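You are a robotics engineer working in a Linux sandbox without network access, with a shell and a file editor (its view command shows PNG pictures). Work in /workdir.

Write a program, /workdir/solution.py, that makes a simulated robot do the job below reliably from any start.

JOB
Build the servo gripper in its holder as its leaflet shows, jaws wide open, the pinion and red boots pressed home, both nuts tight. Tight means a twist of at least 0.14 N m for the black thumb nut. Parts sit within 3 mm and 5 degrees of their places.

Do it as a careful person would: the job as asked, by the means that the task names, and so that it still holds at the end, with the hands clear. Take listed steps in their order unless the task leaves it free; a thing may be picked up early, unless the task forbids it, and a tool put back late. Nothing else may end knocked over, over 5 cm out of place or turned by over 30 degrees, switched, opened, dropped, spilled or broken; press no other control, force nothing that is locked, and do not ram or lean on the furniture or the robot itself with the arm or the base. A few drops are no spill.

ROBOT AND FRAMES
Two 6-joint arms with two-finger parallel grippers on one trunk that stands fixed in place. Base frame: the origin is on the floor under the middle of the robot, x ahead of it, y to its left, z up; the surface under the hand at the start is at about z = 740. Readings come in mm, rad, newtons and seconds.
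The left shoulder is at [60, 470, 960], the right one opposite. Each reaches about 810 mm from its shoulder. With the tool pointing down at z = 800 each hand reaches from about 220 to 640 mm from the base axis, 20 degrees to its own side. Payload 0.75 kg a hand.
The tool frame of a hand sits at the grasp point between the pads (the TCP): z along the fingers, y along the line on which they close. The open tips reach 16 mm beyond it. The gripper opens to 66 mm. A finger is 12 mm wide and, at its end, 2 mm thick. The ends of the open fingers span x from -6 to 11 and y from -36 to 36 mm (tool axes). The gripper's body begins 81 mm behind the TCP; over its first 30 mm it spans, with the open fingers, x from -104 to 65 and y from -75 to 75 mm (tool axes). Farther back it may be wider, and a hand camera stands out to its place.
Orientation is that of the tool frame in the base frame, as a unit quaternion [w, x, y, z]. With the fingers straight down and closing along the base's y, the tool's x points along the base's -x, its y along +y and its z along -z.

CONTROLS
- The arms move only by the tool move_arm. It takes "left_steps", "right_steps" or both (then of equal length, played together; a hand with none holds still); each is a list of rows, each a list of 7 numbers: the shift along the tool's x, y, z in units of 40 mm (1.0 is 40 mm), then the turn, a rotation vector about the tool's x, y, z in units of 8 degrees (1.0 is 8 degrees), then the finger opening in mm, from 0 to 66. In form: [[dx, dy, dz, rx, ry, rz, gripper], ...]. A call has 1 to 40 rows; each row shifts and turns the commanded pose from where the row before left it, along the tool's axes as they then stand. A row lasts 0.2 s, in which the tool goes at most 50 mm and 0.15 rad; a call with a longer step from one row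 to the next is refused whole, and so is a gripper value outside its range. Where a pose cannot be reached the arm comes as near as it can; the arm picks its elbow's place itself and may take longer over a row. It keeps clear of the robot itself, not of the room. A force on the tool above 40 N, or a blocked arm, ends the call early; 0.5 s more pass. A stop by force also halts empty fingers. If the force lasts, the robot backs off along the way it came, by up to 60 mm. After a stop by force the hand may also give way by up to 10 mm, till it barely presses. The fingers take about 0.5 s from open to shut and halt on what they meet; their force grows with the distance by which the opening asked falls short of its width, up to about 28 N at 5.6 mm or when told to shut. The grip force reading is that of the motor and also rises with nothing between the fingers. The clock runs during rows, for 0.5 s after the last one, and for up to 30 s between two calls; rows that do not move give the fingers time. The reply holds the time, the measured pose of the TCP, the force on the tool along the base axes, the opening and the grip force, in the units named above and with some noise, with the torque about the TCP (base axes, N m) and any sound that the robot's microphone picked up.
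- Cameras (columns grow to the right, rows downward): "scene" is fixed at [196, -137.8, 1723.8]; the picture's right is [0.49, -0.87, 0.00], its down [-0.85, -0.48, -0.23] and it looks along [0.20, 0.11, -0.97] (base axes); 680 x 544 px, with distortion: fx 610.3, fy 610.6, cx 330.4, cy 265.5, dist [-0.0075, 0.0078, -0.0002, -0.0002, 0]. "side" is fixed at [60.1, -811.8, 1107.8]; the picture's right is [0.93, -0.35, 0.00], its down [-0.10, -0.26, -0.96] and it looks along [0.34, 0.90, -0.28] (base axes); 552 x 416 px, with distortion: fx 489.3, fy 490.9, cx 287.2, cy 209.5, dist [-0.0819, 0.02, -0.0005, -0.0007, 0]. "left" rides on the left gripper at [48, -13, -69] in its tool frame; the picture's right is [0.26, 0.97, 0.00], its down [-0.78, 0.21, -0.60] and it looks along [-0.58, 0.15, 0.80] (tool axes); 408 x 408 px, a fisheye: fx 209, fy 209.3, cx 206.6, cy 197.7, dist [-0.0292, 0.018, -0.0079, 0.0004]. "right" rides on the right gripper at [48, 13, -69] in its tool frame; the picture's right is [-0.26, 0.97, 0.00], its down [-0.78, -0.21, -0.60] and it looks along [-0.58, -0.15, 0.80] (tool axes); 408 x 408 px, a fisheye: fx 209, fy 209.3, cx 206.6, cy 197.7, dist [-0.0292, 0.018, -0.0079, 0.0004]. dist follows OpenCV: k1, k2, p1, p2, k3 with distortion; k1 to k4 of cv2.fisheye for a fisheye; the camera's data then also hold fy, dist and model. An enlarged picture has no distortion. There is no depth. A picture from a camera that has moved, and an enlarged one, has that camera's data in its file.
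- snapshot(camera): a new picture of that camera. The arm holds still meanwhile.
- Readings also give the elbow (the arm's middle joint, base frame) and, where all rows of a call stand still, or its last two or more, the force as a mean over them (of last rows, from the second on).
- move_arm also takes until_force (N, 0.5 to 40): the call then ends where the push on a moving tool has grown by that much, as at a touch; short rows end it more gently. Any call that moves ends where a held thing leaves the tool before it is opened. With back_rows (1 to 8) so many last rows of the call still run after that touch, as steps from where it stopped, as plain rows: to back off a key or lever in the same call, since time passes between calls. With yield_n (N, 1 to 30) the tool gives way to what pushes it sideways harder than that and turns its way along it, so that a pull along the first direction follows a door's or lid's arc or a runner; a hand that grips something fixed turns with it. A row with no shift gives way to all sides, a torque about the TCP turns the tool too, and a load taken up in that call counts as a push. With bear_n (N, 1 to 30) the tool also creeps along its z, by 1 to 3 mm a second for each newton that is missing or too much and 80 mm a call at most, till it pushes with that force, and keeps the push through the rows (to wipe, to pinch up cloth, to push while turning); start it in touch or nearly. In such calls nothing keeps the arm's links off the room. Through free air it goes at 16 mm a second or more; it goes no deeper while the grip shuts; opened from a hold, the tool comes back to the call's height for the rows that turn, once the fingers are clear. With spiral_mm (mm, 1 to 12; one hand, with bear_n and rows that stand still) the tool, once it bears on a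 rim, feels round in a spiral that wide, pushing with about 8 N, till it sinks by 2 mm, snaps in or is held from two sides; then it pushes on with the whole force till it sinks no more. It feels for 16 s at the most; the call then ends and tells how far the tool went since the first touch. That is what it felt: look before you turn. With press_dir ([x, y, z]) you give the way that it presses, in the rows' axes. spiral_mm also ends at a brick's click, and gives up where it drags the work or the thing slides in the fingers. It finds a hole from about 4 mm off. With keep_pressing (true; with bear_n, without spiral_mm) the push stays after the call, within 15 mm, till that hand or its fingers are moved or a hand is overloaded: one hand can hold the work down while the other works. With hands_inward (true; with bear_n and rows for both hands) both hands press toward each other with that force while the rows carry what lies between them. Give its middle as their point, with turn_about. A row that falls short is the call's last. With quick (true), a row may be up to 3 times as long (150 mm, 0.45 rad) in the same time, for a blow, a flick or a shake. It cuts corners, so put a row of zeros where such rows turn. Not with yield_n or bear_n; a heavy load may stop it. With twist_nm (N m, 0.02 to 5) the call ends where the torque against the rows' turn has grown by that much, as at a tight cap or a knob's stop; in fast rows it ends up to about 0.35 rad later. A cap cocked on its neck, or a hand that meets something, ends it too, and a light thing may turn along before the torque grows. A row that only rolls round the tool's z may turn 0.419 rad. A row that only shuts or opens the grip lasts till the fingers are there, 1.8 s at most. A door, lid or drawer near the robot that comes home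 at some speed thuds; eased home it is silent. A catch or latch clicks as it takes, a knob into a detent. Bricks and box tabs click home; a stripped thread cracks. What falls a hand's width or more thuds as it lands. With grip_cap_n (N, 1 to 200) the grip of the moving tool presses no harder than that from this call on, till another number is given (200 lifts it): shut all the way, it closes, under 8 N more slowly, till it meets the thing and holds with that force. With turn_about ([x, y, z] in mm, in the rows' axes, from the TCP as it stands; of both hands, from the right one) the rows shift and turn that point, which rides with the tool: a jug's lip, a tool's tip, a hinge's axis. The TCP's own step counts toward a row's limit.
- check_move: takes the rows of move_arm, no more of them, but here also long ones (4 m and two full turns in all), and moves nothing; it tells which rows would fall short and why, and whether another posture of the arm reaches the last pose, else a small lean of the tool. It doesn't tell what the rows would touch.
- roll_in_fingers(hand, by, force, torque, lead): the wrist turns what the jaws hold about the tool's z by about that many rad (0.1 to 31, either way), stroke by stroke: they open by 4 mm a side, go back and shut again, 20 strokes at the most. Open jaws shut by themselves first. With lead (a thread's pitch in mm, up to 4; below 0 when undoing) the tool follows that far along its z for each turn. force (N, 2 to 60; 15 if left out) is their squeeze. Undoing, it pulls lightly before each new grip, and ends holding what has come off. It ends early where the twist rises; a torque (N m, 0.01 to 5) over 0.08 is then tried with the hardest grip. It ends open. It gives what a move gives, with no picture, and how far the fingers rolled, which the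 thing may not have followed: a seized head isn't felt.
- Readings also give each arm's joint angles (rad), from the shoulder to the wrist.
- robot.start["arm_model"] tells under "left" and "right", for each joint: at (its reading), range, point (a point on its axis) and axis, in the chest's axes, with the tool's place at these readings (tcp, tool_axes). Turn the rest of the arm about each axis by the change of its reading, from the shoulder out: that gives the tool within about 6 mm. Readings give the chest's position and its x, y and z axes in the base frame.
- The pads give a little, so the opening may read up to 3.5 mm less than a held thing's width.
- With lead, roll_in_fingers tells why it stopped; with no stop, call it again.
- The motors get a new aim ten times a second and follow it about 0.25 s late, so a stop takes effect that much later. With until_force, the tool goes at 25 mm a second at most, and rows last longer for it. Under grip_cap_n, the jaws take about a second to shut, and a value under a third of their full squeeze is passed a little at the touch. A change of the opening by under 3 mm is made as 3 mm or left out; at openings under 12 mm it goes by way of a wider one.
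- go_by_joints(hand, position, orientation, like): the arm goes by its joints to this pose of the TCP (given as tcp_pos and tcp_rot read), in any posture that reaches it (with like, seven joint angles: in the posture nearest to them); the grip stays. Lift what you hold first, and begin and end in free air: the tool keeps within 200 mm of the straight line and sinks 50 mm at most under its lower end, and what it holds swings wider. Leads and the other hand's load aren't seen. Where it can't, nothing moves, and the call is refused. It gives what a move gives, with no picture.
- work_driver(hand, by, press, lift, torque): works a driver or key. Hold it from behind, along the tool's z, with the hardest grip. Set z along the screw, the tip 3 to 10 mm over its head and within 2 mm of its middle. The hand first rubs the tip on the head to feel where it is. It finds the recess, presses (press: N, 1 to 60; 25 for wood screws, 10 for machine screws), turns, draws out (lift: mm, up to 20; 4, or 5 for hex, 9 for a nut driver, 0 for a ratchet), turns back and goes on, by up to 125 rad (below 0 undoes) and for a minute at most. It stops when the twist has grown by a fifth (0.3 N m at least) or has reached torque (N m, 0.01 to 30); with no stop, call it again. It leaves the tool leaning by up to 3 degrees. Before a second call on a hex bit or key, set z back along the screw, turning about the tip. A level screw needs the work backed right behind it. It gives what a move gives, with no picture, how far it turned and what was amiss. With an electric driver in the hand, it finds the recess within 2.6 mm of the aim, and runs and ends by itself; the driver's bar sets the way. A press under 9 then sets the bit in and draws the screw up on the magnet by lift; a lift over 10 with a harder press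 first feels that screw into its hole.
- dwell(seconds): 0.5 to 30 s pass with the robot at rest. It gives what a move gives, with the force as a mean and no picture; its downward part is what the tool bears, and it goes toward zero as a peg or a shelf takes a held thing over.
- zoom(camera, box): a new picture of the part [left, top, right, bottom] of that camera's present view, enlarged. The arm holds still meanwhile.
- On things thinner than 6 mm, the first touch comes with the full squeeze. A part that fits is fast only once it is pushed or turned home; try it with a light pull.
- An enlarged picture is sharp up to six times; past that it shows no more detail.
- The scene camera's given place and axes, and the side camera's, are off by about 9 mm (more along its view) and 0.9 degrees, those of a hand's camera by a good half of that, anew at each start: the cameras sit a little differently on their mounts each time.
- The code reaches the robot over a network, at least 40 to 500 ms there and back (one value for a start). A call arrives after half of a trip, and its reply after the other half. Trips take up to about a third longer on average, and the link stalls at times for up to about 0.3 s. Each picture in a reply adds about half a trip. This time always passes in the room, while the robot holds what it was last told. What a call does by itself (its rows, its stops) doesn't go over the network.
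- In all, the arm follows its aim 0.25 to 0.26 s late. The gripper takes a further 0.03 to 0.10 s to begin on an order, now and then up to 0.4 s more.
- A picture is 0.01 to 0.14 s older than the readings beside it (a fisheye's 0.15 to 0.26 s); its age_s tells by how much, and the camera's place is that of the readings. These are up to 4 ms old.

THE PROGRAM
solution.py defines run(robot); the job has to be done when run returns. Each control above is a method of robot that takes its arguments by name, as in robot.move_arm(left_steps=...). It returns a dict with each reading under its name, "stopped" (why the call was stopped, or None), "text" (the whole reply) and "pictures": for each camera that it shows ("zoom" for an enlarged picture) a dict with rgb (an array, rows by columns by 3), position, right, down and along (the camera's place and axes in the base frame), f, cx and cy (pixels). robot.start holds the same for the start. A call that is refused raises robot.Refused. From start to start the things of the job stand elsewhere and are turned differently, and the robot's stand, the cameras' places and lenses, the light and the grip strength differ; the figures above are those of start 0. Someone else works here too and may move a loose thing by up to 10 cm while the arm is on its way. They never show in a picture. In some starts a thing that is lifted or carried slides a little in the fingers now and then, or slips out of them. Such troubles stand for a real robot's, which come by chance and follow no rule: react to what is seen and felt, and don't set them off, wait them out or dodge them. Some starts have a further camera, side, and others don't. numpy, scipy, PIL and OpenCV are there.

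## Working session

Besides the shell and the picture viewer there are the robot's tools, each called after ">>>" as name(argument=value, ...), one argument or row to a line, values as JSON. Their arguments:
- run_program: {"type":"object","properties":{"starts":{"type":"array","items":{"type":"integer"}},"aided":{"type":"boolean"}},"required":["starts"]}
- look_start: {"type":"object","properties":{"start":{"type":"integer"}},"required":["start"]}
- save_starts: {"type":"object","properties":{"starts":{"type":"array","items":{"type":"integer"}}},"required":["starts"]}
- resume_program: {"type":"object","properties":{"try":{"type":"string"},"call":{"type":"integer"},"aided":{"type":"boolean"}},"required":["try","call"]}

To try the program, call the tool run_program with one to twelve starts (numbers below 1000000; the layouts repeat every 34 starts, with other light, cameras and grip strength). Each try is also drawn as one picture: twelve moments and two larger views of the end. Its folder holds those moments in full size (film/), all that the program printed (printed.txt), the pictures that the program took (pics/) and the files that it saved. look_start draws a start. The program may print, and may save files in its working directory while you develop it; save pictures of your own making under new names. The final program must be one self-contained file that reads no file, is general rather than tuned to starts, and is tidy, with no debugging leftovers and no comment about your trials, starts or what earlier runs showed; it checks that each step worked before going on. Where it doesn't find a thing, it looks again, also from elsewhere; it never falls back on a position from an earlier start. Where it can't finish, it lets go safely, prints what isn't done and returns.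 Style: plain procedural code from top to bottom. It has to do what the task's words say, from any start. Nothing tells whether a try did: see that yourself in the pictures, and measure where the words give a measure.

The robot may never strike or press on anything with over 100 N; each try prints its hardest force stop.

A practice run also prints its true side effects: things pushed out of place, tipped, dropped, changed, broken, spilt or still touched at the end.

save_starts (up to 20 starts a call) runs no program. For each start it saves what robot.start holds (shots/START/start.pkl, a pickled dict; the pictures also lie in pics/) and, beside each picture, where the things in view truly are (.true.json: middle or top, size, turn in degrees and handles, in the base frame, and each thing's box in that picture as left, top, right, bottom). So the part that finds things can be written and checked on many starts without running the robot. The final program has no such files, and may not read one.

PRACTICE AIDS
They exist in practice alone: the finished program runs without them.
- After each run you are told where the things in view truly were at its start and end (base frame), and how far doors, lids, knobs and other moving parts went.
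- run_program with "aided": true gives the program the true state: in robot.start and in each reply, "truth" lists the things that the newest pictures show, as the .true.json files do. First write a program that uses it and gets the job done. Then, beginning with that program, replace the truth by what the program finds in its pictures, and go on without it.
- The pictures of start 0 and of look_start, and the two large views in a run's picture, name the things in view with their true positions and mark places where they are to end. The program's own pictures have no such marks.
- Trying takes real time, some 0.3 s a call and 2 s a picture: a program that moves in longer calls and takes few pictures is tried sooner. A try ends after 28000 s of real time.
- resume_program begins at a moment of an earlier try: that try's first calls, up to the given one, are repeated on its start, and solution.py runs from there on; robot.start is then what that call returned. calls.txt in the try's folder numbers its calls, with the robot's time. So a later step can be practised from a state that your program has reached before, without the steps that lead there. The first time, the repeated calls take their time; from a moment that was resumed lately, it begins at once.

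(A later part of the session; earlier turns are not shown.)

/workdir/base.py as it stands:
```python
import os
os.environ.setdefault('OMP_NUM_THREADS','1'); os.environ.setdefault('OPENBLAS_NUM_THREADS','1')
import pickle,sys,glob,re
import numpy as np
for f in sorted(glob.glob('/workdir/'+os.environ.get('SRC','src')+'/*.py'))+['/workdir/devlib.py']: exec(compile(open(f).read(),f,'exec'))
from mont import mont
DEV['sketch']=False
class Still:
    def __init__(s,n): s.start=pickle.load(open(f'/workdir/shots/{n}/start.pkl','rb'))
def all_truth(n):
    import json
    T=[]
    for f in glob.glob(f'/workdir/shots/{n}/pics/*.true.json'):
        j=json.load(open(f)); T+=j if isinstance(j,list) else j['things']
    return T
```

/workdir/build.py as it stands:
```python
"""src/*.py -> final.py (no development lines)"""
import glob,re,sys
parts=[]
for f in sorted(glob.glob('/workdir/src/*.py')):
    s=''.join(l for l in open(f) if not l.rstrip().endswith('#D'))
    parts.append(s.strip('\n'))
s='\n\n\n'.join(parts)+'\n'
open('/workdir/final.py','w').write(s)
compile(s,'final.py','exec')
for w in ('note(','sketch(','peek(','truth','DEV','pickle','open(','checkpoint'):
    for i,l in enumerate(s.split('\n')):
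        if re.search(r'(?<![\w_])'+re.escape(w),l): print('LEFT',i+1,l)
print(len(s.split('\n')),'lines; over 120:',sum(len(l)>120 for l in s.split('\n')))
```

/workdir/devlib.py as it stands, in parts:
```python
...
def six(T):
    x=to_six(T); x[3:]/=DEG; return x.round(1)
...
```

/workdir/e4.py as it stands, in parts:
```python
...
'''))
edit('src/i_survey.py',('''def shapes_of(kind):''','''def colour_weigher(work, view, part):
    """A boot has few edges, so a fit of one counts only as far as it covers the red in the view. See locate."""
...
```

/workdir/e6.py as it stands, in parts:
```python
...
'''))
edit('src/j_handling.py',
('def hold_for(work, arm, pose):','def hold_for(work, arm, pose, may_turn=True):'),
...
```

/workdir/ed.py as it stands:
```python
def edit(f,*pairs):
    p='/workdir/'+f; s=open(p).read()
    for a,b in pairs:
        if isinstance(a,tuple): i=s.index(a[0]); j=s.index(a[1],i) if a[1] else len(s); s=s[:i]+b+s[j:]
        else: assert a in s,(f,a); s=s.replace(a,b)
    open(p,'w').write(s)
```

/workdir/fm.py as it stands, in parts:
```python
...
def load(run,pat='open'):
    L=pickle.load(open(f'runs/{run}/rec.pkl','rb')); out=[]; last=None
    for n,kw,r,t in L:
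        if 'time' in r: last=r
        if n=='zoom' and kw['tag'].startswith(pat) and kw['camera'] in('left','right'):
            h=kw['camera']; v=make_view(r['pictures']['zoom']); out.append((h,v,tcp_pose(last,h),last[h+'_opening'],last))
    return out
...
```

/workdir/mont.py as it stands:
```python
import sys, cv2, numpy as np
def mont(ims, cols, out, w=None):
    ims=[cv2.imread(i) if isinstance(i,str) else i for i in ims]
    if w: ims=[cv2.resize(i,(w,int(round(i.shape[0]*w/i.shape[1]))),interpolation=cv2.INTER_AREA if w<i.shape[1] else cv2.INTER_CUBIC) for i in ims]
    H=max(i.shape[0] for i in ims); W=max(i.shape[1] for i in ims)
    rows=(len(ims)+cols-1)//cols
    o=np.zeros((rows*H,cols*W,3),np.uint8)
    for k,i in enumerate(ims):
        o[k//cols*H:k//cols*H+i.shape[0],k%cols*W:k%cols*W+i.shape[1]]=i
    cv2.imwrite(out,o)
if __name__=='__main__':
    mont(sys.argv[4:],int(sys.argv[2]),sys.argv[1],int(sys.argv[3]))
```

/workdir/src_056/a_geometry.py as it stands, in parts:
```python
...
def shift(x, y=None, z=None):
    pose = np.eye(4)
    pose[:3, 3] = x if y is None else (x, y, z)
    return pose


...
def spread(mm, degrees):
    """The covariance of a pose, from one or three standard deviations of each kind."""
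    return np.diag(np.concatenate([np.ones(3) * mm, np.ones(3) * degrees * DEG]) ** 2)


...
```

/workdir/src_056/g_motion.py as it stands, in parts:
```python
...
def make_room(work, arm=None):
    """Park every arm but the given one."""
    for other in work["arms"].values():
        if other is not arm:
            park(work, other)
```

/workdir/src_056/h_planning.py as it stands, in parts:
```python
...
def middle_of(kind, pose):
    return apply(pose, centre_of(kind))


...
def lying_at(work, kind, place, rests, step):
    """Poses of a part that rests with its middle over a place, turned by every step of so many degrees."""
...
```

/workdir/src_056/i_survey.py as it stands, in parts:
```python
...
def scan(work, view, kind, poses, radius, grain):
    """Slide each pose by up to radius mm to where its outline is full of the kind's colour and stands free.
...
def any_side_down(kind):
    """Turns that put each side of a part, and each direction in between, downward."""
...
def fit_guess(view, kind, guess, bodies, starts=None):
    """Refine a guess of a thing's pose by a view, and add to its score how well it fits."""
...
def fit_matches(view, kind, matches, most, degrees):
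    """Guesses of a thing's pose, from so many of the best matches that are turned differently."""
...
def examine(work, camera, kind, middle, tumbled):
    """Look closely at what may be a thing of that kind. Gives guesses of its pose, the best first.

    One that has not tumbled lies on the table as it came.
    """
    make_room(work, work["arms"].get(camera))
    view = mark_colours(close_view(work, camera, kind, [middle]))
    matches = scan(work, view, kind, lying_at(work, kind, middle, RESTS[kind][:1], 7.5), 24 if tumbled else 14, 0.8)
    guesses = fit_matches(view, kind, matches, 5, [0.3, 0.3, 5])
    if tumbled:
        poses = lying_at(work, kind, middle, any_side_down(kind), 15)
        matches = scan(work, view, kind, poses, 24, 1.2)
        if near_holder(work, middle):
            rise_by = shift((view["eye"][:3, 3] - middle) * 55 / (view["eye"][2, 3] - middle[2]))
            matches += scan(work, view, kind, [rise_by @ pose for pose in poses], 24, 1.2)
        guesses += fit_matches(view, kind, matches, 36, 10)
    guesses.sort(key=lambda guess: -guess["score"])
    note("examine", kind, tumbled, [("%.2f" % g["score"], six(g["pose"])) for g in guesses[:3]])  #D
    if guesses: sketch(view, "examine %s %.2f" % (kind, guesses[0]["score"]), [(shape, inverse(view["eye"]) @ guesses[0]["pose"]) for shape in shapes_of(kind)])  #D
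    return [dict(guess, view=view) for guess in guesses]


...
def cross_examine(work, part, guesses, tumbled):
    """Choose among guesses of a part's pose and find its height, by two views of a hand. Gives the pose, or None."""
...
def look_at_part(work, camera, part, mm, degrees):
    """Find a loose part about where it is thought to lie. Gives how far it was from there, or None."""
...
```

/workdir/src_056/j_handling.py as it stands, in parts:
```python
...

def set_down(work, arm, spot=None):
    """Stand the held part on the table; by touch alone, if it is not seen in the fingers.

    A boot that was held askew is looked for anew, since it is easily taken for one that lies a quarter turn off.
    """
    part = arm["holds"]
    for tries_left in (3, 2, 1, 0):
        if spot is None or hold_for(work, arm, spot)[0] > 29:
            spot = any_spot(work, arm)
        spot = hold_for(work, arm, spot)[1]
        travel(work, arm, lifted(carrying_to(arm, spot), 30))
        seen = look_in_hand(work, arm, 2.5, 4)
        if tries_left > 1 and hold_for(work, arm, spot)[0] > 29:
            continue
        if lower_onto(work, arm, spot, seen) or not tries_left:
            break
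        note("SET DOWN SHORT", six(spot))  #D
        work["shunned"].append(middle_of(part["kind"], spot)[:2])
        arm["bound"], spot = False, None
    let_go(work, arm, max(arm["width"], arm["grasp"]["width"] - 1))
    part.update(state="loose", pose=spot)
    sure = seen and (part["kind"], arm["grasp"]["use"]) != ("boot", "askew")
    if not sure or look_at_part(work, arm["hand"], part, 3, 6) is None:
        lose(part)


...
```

```bash
cd /workdir && grep -n "def locate" -A42 src/d_vision.py; grep -n "def fit_edges" -A40 src/d_vision.py; cat dev_solution.py | head -40; grep -n "def dev_run" -A30 devlib.py base.py | head -60
```

```text
175:def locate(view, bodies, pivot, doubt, screens, starts, radius, keep, weigh=None):
176-    """Like fit_edges, from several starting motions, each first slid by up to radius mm.
177-
178-    weigh, if given, tells from the bodies of a fit by what factor its share of found edges counts.
179-    """
180-    trials = []
181-    for start in starts:
182-        edges = seen_edges(view, [(shape, start @ pose) for shape, pose in bodies], screens, most=150)
183-        if len(edges) < 12:
184-            continue
185-        middle = np.median(edges[:, :3], axis=0)
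186-        moved, score = best_shift(view, *edge_pixels(view, edges), radius * view["f"] / middle[2])
187-        target = unit(middle + [*(moved * middle[2] / view["f"]), 0]) * np.linalg.norm(middle)
188-        trials.append((score, shift(target - middle) @ start))
189-    trials.sort(key=lambda trial: -trial[0])
190-    fits = [fit_edges(view, bodies, pivot, doubt, screens, start) for _, start in trials[:keep]]
191-    fits.append(fit_edges(view, bodies, pivot, doubt, screens, starts[0]))
192-    for fit in fits if weigh else ():
193-        fit["found"] *= weigh(placed(fit["motion"], bodies))
194-    return max(fits, key=lambda fit: fit["found"] * min(1.0, fit["count"] / 40))
195-
196-
116:def fit_edges(view, bodies, pivot, doubt, screens=(), start=None, reaches=(9, 6, 4, 3, 2, 2)):
117-    """Move the bodies as one, about the pivot, till their edges lie on the picture's.
118-
119-    All poses are in the camera's frame. doubt is the covariance of the given place, along the
120-    pivot's axes. Gives the motion, the share of edges found, and the information that they hold.
121-    """
122-    motion, trust = np.eye(4) if start is None else start, np.linalg.inv(doubt)
123-    result = {"motion": motion, "six": np.zeros(6), "found": 0.0, "count": 0, "information": np.zeros((6, 6))}
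124-    for reach in reaches:
125-        edges = seen_edges(view, [(shape, motion @ pose) for shape, pose in bodies], screens)
126-        if len(edges) < 12:
127-            return dict(result, found=0.0)
128-        pixels, normals = edge_pixels(view, edges)
129-        offset, merit = match_edges(view, pixels, normals, reach)
130-        slopes = pixel_slopes(view, edges[:, :3], normals, motion @ pivot)
131-        so_far = to_six(inverse(pivot) @ motion @ pivot)
132-        worth = min(1.0, 40 / len(edges)) / max(0.5, reach / 5) ** 2
133-        step = np.zeros(6)
134-        for width in (1.2, 0.8, 0.6, 0.5):
135-            left_over = (offset - slopes @ step) / max(width * reach, 1.2)
136-            weight = worth * merit * np.maximum(1 - left_over ** 2, 0) ** 2
137-            information = slopes.T @ (slopes * weight[:, None])
138-            step = np.linalg.solve(information + trust, slopes.T @ (weight * offset) - trust @ so_far)
139-        motion = motion @ pivot @ from_six(step) @ inverse(pivot)
140-        near = np.exp(-((offset - slopes @ step) / 1.3) ** 2)
141-        result = {"motion": motion, "six": to_six(inverse(pivot) @ motion @ pivot),
142-                  "found": float(np.mean(merit * near)), "count": len(edges), "information": information}
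143-    return result
144-
145-
146-def direction_maps(view, coarse):
147-    """For eight edge directions, how well an edge near each pixel agrees (every coarse-th pixel)."""
148-    if ("maps", coarse) not in view:
149-        gx, gy = view["gradients"][..., :3], view["gradients"][..., 3:]
150-        xx, xy, yy = (gx * gx).sum(2), (gx * gy).sum(2), (gy * gy).sum(2)
151-        maps = []
152-        for a in np.arange(8) * np.pi / 8:
153-            across = xx * np.cos(a) ** 2 + xy * np.sin(2 * a) + yy * np.sin(a) ** 2
154-            clear = np.maximum(across - 4 * (xx + yy - across), 0).astype(np.float32)
155-            merit = cv2.dilate(clear / (clear + (2 * view["faint"]) ** 2), np.ones((coarse | 1, coarse | 1)))
156-            maps.append(cv2.GaussianBlur(merit, (0, 0), 0.6 * coarse)[::coarse, ::coarse])
import sys; sys.path.insert(0,'/workdir')
from base import *
import base
def run(robot):
    DEV['sketch']=True
    dev_run(robot,base.run)
devlib.py:53:def dev_run(robot,body):
devlib.py-54-    rec=Recorder(robot)
devlib.py-55-    try: body(rec)
devlib.py-56-    except Exception: note(traceback.format_exc()); raise
devlib.py-57-    finally: note('END cpu %.0f'%_time.process_time()); pickle.dump(DEV['calls'],open('rec.pkl','wb'))
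devlib.py-58-def survey_truth(work,T):
devlib.py-59-    t=[t for t in T if t['name']=='gripper housing'][0]
devlib.py-60-    work['estimate'][:4]=[*t['centre'][:2],740,t['yaw']*DEG]; work['doubt'][:4,:4]=np.diag([16,16,4,.0005])
devlib.py-61-    seen=set()
devlib.py-62-    for t in T:
devlib.py-63-        k=NAMES.get(t['name']); key=(k,tuple(t['centre']))
devlib.py-64-        if k and k!='holder' and key not in seen: seen.add(key); work['parts'].append(dict(kind=k,state='loose',failed=[],pose=true_pose(k,t['centre'],t['yaw'])))
devlib.py-65-    hx,hy=work['estimate'][:2]
devlib.py-66-    a=np.array([[hx+168,y,740] for y in(hy-260,hy+260)]+[[hx+256,y,z] for y in(hy-260,hy+260) for z in(740,1010)])
devlib.py-67-    work['fixtures']=[(make_shape([{'corners':a,'edges':segment(a[0],a[1])}]),np.eye(4))]
devlib.py-68-
devlib.py-69-def check_survey(work,T):
devlib.py-70-    for p in work['parts']:
devlib.py-71-        if p['state']!='loose': continue
devlib.py-72-        if p['pose'] is None: note('SURVEY',p['kind'],'MISSING'); continue
devlib.py-73-        c=[true_pose(p['kind'],t['centre'],t['yaw']) for t in T if NAMES.get(t['name'])==p['kind']]
devlib.py-74-        if not c: continue
devlib.py-75-        m=centre_of(p['kind']); t=min(c,key=lambda t:np.linalg.norm(apply(t,m)-apply(p['pose'],m)))
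devlib.py-76-        note('SURVEY',p['kind'],(apply(p['pose'],m)-apply(t,m)).round(1),round(wrap(yaw_of(p['pose']@inverse(t)),2*np.pi/(1 if p['kind']=='boot' else SYMMETRY[p['kind']]))/DEG,1))
devlib.py-77-
devlib.py-78-def resumed(robot,folder,n):
devlib.py-79-    work=pickle.load(open('/workdir/runs/%s/state_%d.pkl'%(folder,n),'rb')); work['robot']=robot; DEV['n']=n; work.setdefault('heard','')
devlib.py-80-    for a in work['arms'].values(): take_readings(a,robot.start)
devlib.py-81-    return work
devlib.py-82-def begin(robot):
devlib.py-83-    """fresh start, or the checkpoint whose readings match"""
```

```bash
cd /workdir && grep -n -E "SLIPPED|cross servo|quarters servo|plan servo|STEP|PICK FAILED|BUILD FAILED|examine servo|part servo" runs/056_start508/log.txt | cut -c1-300 | head -40
```

```text
28:36 75 examine servo False [('1.87', array([327.6, 84.3, 741.3, -0.1, 0.1, 83.2])), ('1.62', array([327.7, 84.3, 740.5, -0.1, -0.1, -96.7])), ('0.64', array([330.8, 85.1, 739. , 0.1, 0.1, 113.5]))]
29:37 75 examine servo False [('0.60', array([396.6, -268.6, 738.9, -0. , -0.1, 159.1])), ('0.58', array([396.6, -268.6, 738.8, 0. , -0. , -20.9])), ('0.56', array([405.2, -269. , 738.9, 0. , 0. , 16.1]))]
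30:38 75 examine servo False [('0.78', array([210.5, -109.8, 738.9, 0.2, -0.2, -90.1])), ('0.77', array([210.5, -109.8, 739. , -0.2, -0.2, 89.9])), ('0.33', array([211. , -114.3, 738.9, 0. , 0.1, 59.9]))]
31:42 86 cross servo 2 [('3.98', array([328. , 84.3, 739.2, 0.1, -0.1, 83.3])), ('3.15', array([328. , 84.3, 739.2, -0.2, 0.2, -96.7])), ('1.38', array([332. , 84.6, 739.1, 3.7, -0.3, 53.1]))] [([332.0, 89.0, 761.0], 83.0, 0, [740.0, 782.0])]
32:42 86 quarters servo ['3.26', '0.22', '2.34', '0.29']
93:100 188 plan servo part 0.0 seat 2.1 direct 2.1 best 2.1 left build at [0. 0. 31.] z [0. 0.09 -1. ] x [-0. 1. 0.09] None
95:102 197 part servo True [-1.7 0.8 0. 0. 0. -0.3]
100:107 203 part servo True [0.2 -0.1 0. 0. 0. 0.2]
105:112 216 SLIPPED servo 0.0 [([494.0, 88.0, 790.0], -80.0, 43, [765.0, 816.0])]
110:119 225 examine servo True [('1.03', array([463.7, 77.2, 804.1, -78. , 60.2, -57.3])), ('0.98', array([491.8, 85.2, 827.3, -26. , -113.8, 37.3])), ('0.91', array([483.4, 90.1, 833.5, 83.1, -107.2, 6.2]))]
111:120 225 examine servo True [('1.04', array([463.6, 77.6, 804.1, -78.3, 60.7, -57.8])), ('0.94', array([466.7, 78.9, 799.4, 29.7, 37.6, 97.3])), ('0.92', array([472.9, 65.3, 830.9, -70.1, 106.5, 63.1]))]
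113:124 251 cross servo 2 [('2.20', array([476.6, 79.9, 772.7, 24.3, 39.4, 93. ])), ('2.02', array([473.7, 80.3, 760.9, -76.1, 61.2, -63.3])), ('1.83', array([477.7, 77.2, 768.9, -47.8, 18. , -89.3]))] [([494.0, 88.0, 790.0], -80.0, 43, [765.0, 816.0])]
114:124 251 quarters servo ['2.14', '0.78', '0.66', '0.70']
119:124 251 plan servo part 0.1 seat 2.1 direct inf best 8.3 left build at [0. 0. 34.] z [-0. -0.71 -0.71] x [-0. 0.71 -0.71] (1, array([320., 45., 738., 0., 0., -30.]))
121:126 260 part servo False [-0.6 -0.8 -0.1 -1.6 1.8 -0.5]
126:131 265 part servo False [-0.2 -0.1 -0.1 -0.1 -0.4 -0.1]
136:145 285 part servo True [0.4 -0.4 0. 0. 0. 1. ]
139:150 292 part servo True [-0.4 -0.6 0. 0. 0. -0.1]
145:151 292 plan servo part 0.0 seat 2.1 direct 2.1 best 2.1 left build at [0. 0. 31.] z [0. 0.09 -1. ] x [-0. 1. 0.09] None
148:153 302 part servo True [0.8 0.7 0. 0. 0. -0.1]
153:158 307 part servo True [-0.2 0.2 0. 0. 0. -0.1]
181:192 343 STEP servo [([486.0, 84.0, 769.0], 90.0, 0, [748.0, 790.0])] [([486.0, 94.0, 778.0], -90.0, 0, [744.0, 813.0])]
```

```bash
cd /workdir && cat > t114.py <<'EOF'
from base import *
import base, time
work,part,guesses,views,tumbled=pickle.load(open(sys.argv[1],'rb'))
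kind=part['kind']; view=guesses[0]['view']
for middle in [np.array([float(a) for a in m.split(',')]) for m in sys.argv[2:]]:
    t=time.time()
    matches=base.scan(work,view,kind,base.lying_at(work,kind,middle,RESTS[kind][:1],7.5),24,0.8)
    g=base.fit_matches(view,kind,matches,5,[0.3,0.3,5])
    print([("%.2f"%x['score'],six(x['pose'])) for x in g], time.time()-t)
    slides=[shift(x,y,0) for x in range(-24,25,6) for y in range(-24,25,6)]
    for x in g:
        t=time.time()
        r=base.fit_guess(view,kind,dict(x,score=0.0,doubt=spread([20,20,1.5],[0.3,0.3,5])),[],slides)
        print('  ',"%.2f"%r['score'],six(r['pose']),'%.1f s'%(time.time()-t))
        if r['score']>0.6:
            for v in views: r=base.fit_guess(v,kind,dict(r,doubt=r['doubt']+spread(1,1)),[],[np.eye(4)]); print('      ',"%.2f"%r['score'],six(r['pose']))
EOF
PYTHONPATH=. python3 t114.py runs/056_start509/dbg/cross_384.pkl 300,-206,765 317,-169,765
```

```text
Traceback (most recent call last):
  File "/workdir/t114.py", line 1, in <module>
    from base import *
  File "/workdir/base.py", line 5, in <module>
    for f in sorted(glob.glob('/workdir/'+os.environ.get('SRC','src')+'/*.py'))+['/workdir/devlib.py']: exec(compile(open(f).read(),f,'exec'))
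                                                                                                        ~~~~^^^^^^^^^^^^^^^^^^^^^^^^^^^^^^^^^^
  File "/workdir/src/a_geometry.py", line 3, in <module>
    import cv2
ModuleNotFoundError: No module named 'cv2'
```

```bash
cd /workdir && python3 t114.py runs/056_start509/dbg/cross_384.pkl 300,-206,765 317,-169,765
```

```text
[('0.75', array([ 301.1, -180.5,  738.7,    0.1,    0.4,   89.1])), ('0.36', array([ 269.1, -178.4,  738.6,    0. ,   -0. ,  128. ])), ('0.40', array([ 297.3, -194. ,  738.6,    0.1,   -0. ,   19.8])), ('0.30', array([ 267.9, -184.8,  738.5,   -0. ,   -0. ,  157.8])), ('0.29', array([ 267.5, -184.2,  738.6,    0. ,   -0. , -173.7]))] 0.31705617904663086
   0.98 [ 301.5 -168.   739.3    0.3    0.2   88.9] 0.2 s
       1.77 [ 301.1 -169.3  739.2   -0.    -0.2   89. ]
       2.68 [ 303.  -170.4  738.5    0.     0.1   89. ]
   0.08 [ 287.  -202.1  738.7    0.1   -0.   128.6] 0.1 s
   0.16 [ 293.8 -211.6  738.6    0.1   -0.    19.1] 0.2 s
   0.18 [ 250.3 -205.8  738.6    0.     0.   155.3] 0.1 s
   0.14 [ 245.3 -202.5  738.6   -0.     0.1  178.5] 0.2 s
[('0.54', array([ 295. , -181.5,  738.8,    0.2,   -0.1, -179.4])), ('0.26', array([ 272.8, -145.1,  738.6,    0. ,   -0. ,  142.4])), ('0.28', array([ 271.1, -182.3,  738.7,   -0. ,    0. , -124.7])), ('0.28', array([ 297.9, -180.5,  738.5,   -0. ,   -0.1,  -93.4])), ('0.37', array([ 301.6, -166.8,  738.7,    0.1,   -0.1,  110.2]))] 0.3360614776611328
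   0.26 [ 295.1 -187.8  738.8    0.3   -0.1 -177.8] 0.2 s
   0.14 [ 300.3 -164.5  738.8    0.2   -0.1  142.5] 0.2 s
   0.14 [ 240.3 -195.1  738.7   -0.     0.1 -129.5] 0.2 s
   0.74 [ 301.6 -168.   739.     0.     0.3  -90.9] 0.2 s
       1.38 [ 300.9 -169.3  739.8    0.3   -0.   -90.7]
       2.06 [ 303.  -171.1  738.8   -0.5   -0.5  -90.1]
   0.25 [ 301.8 -166.6  738.7    0.2   -0.1  109.8] 0.2 s
```

```bash
cd /workdir && cat > /tmp/e.py <<'EOF'
import sys; sys.path.insert(0,'/workdir')
from ed import edit
edit('src/i_survey.py',
('''    One that has not tumbled lies on the table as it came.
    """
    make_room(work, work["arms"].get(camera))''','''    One that has not tumbled lies on the table as it came. Any other may also have got onto a label
    of its own colour, where only its edges show it.
    """
    make_room(work, work["arms"].get(camera))'''),
('''    if tumbled:
        poses = lying_at(work, kind, middle, any_side_down(kind), 15)
''','''    if tumbled:
        slides = [shift(x, y, 0) for x, y in itertools.product(range(-24, 25, 6), repeat=2)]
        vague = spread([20, 20, 1.5], [0.3, 0.3, 5])
        guesses += [fit_guess(view, kind, dict(guess, score=0.0, doubt=vague), [], slides) for guess in guesses]
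        poses = lying_at(work, kind, middle, any_side_down(kind), 15)
'''))
edit('src/j_handling.py',
('''def set_down(work, arm, spot=None):
    """Stand the held part on the table; by touch alone, if it is not seen in the fingers.

    A boot that was held askew is looked for anew, since it is easily taken for one that lies a quarter turn off.
    """
    part = arm["holds"]
''','''def turn_in_doubt(arm):
    """Whether the held part may be taken for one that is turned otherwise: a tumbled servo, or a boot held askew."""
    part = arm["holds"]
    if part["kind"] == "servo":
        return part["pose"][2, 2] < 0.99
    return part["kind"] == "boot" and arm["grasp"]["use"] == "askew"


def set_down(work, arm, spot=None):
    """Stand the held part on the table; by touch alone, if it is not seen in the fingers.

    Where its turn is in doubt, it is then looked for anew.
    """
    part, in_doubt = arm["holds"], turn_in_doubt(arm)
'''),
('''    sure = seen and (part["kind"], arm["grasp"]["use"]) != ("boot", "askew")
    if not sure or look_at_part(work, arm["hand"], part, 3, 6) is None:
''','''    if in_doubt or not seen or look_at_part(work, arm["hand"], part, 3, 6) is None:
'''))
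EOF
python3 /tmp/e.py && grep -n '"pose"\] *=\|pose=' src/j_handling.py src/k_steps.py src/g_motion.py src/l_nuts.py src/h_planning.py | cut -c1-170; grep -n "^RESTS" -A8 src/*.py | head -20
cat > t115.py <<'EOF'
from base import *
import base, time
work,part,guesses,views,tumbled=pickle.load(open(sys.argv[1],'rb'))
kind=part['kind']; first=guesses[0]['view']
base.make_room=lambda *a:None
base.go_and_look=lambda *a:'left'
for middle in [np.array([float(a) for a in m.split(',')]) for m in sys.argv[2:]] or [base.middle_of(kind,guesses[0]['pose'])]:
    queue=[first]+views
    base.close_view=lambda *a:queue.pop(0)
    t=time.time()
    g=base.examine(work,'scene',kind,middle,True)
    print([("%.2f"%x['score'],six(x['pose'])) for x in g[:3]], '%.1f s'%(time.time()-t))
    p=base.cross_examine(work,part,g,True)
    print('->',None if p is None else six(p), '%.1f s'%(time.time()-t))
EOF
mkdir -p /tmp/t115 && cd /tmp/t115 && cp /workdir/t115.py . && sed -i '1i import sys; sys.path.insert(0,"/workdir")' t115.py && python3 t115.py /workdir/runs/056_start509/dbg/cross_384.pkl 300,-206,765 2>&1 | cut -c1-400; ls /workdir/runs/05[56]*/dbg/cross_*.pkl | grep -v 509
```

```text
src/j_handling.py:141:        grasp = dict(grasp, pose=grasp["pose"] @ about(shift(TIP), from_six(slid)))
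src/j_handling.py:208:    part.update(state="loose", pose=spot)
src/k_steps.py:301:    part.update(state="built", seat=seat, pose=holder_pose(work) @ seat, snapped="snap" in work["heard"])
src/h_planning.py:8:RESTS = {kind: [np.eye(4)] for kind in SYMMETRY}
src/h_planning.py:9:RESTS["servo"] += [turn_x(np.pi / 2), turn_x(-np.pi / 2)]
src/h_planning.py:10:RESTS["pinion"] += [turn_y(33 * DEG)]
src/h_planning.py:11:RESTS["rack"] += [turn_x(-18 * DEG)]
src/h_planning.py:12:RESTS["nut"] += [turn_y(55 * DEG), turn_y(105 * DEG)]
src/h_planning.py:13:RESTS["boot"] = [turn_y(-np.pi / 2), turn_x(np.pi / 2), np.eye(4)]
src/h_planning.py-14-
src/h_planning.py-15-APPROACH_GAP, TIGHT_GAP, RELEASE_GAP, HAND_ROOM = 6.0, 3.5, 3.0, 9.0
src/h_planning.py-16-TIGHT_COST, DETOUR_COST, FAILURE_COST, TURN_COST = 4.0, 4.0, 3.0, 0.1
src/h_planning.py-17-
src/h_planning.py-18-# Ever tighter ways to get at a part: the gap from it to each finger, the room round the hand, and the cost.
src/h_planning.py-19-APPROACHES = [(APPROACH_GAP, HAND_ROOM, 0.0), (TIGHT_GAP, HAND_ROOM, TIGHT_COST), (TIGHT_GAP, 3.5, 4 * TIGHT_COST)]
src/h_planning.py-20-LIMIT_MARGINS = np.array([0.16, 0.045, 0.16, 0.16, 0.16, 0.16])
src/h_planning.py-21-
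0 0 examine rack True [('0.98', array([301.5, -168. , 739.3, 0.3, 0.2, 88.9])), ('0.91', array([300.3, -213.5, 789.9, -105.8, -42.8, -22.4])), ('0.88', array([301.5, -210.3, 797.6, -84.1, -44.8, -43. ]))]
[('0.98', array([ 301.5, -168. ,  739.3,    0.3,    0.2,   88.9])), ('0.91', array([ 300.3, -213.5,  789.9, -105.8,  -42.8,  -22.4])), ('0.88', array([ 301.5, -210.3,  797.6,  -84.1,  -44.8,  -43. ]))] 6.3 s
0 0 cross rack 2 [('2.68', array([303.1, -170.3, 738.3, -0. , 0.2, 89. ])), ('1.62', array([300.7, -176.8, 747.7, 1.9, -3. , 90. ])), ('1.56', array([287.2, -219.2, 747.3, -71. , 63.7, 64.5]))] []
0 0 quarters rack ['1.94', '0.51', '0.69', '0.22']
-> [ 303.1 -170.3  738.3   -0.     0.2   89. ] 9.7 s
/workdir/runs/055_start473/dbg/cross_1044.pkl
/workdir/runs/055_start486/dbg/cross_223.pkl
/workdir/runs/055_start489/dbg/cross_466.pkl
/workdir/runs/056_start498/dbg/cross_162.pkl
/workdir/runs/056_start498/dbg/cross_55.pkl
/workdir/runs/056_start498/dbg/cross_62.pkl
/workdir/runs/056_start498/dbg/cross_73.pkl
/workdir/runs/056_start501/dbg/cross_123.pkl
/workdir/runs/056_start502/dbg/cross_86.pkl
/workdir/runs/056_start506/dbg/cross_194.pkl
/workdir/runs/056_start506/dbg/cross_86.pkl
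/workdir/runs/056_start508/dbg/cross_100.pkl
/workdir/runs/056_start508/dbg/cross_124.pkl
```

```bash
cd /tmp/t115 && for f in $(ls /workdir/runs/05[56]*/dbg/cross_*.pkl | grep -v 509); do ( n=$(echo $f | cut -d/ -f4,6); a=$(SRC=src_056 python3 t115.py $f 2>&1 | tail -1); b=$(python3 t115.py $f 2>&1 | tail -1); echo "$n OLD $a NEW $b" ) & 
while [ $(jobs -r | wc -l) -ge 6 ]; do sleep 0.5; done; done; wait; nproc
```

```text
055_start486/cross_223.pkl OLD -> [255.7 158.2 737.5   2.    0.2   3.5] 14.9 s NEW -> [255.7 158.2 737.5   2.    0.2   3.5] 15.0 s
055_start489/cross_466.pkl OLD -> [ 516.7 -239.6  739.1   -0.4    0.6   -0. ] 15.8 s NEW -> [ 516.7 -239.6  739.1   -0.4    0.6   -0. ] 14.8 s
055_start473/cross_1044.pkl OLD -> [284.8   5.4 746.5  22.8 -87.6  23.4] 20.9 s NEW -> [284.8   5.4 746.5  22.8 -87.6  23.4] 23.3 s
056_start498/cross_62.pkl OLD -> None 26.3 s NEW -> None 28.4 s
056_start498/cross_162.pkl OLD -> [570.2 213.9 738.9   0.1   0.1  70.5] 35.2 s NEW -> [570.2 213.9 738.9   0.1   0.1  70.5] 41.6 s
056_start498/cross_55.pkl OLD -> None 39.2 s NEW -> None 43.1 s
056_start502/cross_86.pkl OLD -> [624.4  58.2 744.  -36.6  45.5  70.8] 17.1 s NEW -> [624.4  58.2 744.  -36.6  45.5  70.8] 17.7 s
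056_start506/cross_194.pkl OLD -> [324.9   8.1 739.2   0.6   0.4  -5.5] 15.4 s NEW -> [324.9   8.1 739.2   0.6   0.4  -5.5] 15.6 s
056_start498/cross_73.pkl OLD -> [299.2 146.3 738.5   0.3  -0.   39. ] 28.6 s NEW -> [299.2 146.3 738.5   0.3  -0.   39. ] 30.2 s
056_start501/cross_123.pkl OLD -> [502.7 243.3 740.4  -0.   -0.1  10.9] 34.6 s NEW -> [502.7 243.3 740.4  -0.   -0.1  10.9] 34.9 s
056_start508/cross_100.pkl OLD -> [283.5 200.1 749.4 -91.1 -52.  -91.4] 17.4 s NEW -> [283.5 200.1 749.4 -91.1 -52.  -91.4] 11.3 s
056_start506/cross_86.pkl OLD -> [ 581.    36.1  738.7    0.    -0.1 -103.6] 31.3 s NEW -> [ 581.    36.1  738.7    0.    -0.1 -103.6] 15.4 s
056_start508/cross_124.pkl OLD -> [516.4  83.5 758.6 -55.4 -77.4  67.1] 22.2 s NEW -> [516.4  83.5 758.6 -55.4 -77.4  67.1] 13.2 s
2
```

```bash
cd /workdir && python3 build.py && python3 lint.py; wc -l final.py; grep -n -E "#D|note\(|sketch\(|truth|pickle|open\(" final.py | head
```

```text
2906 lines; over 120: 0
unused top []
2905 final.py
2503:def wide_open(seat):
2520:        seat = wide_open(seat)
2592:        push_outward(work, arm, holder_pose(work) @ wide_open(part["seat"]) @ in_seat, part["seat"])
2597:def keep_open(work, part):
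2850:    return part["kind"] not in ("rack", "boot") or keep_open(work, part)
```

```bash
cd /workdir && cp -r src src_057 && cp final.py final_057.py && cp final.py solution.py && python3 -c "import ast;ast.parse(open('solution.py').read())"
```

```text
(no output)
```

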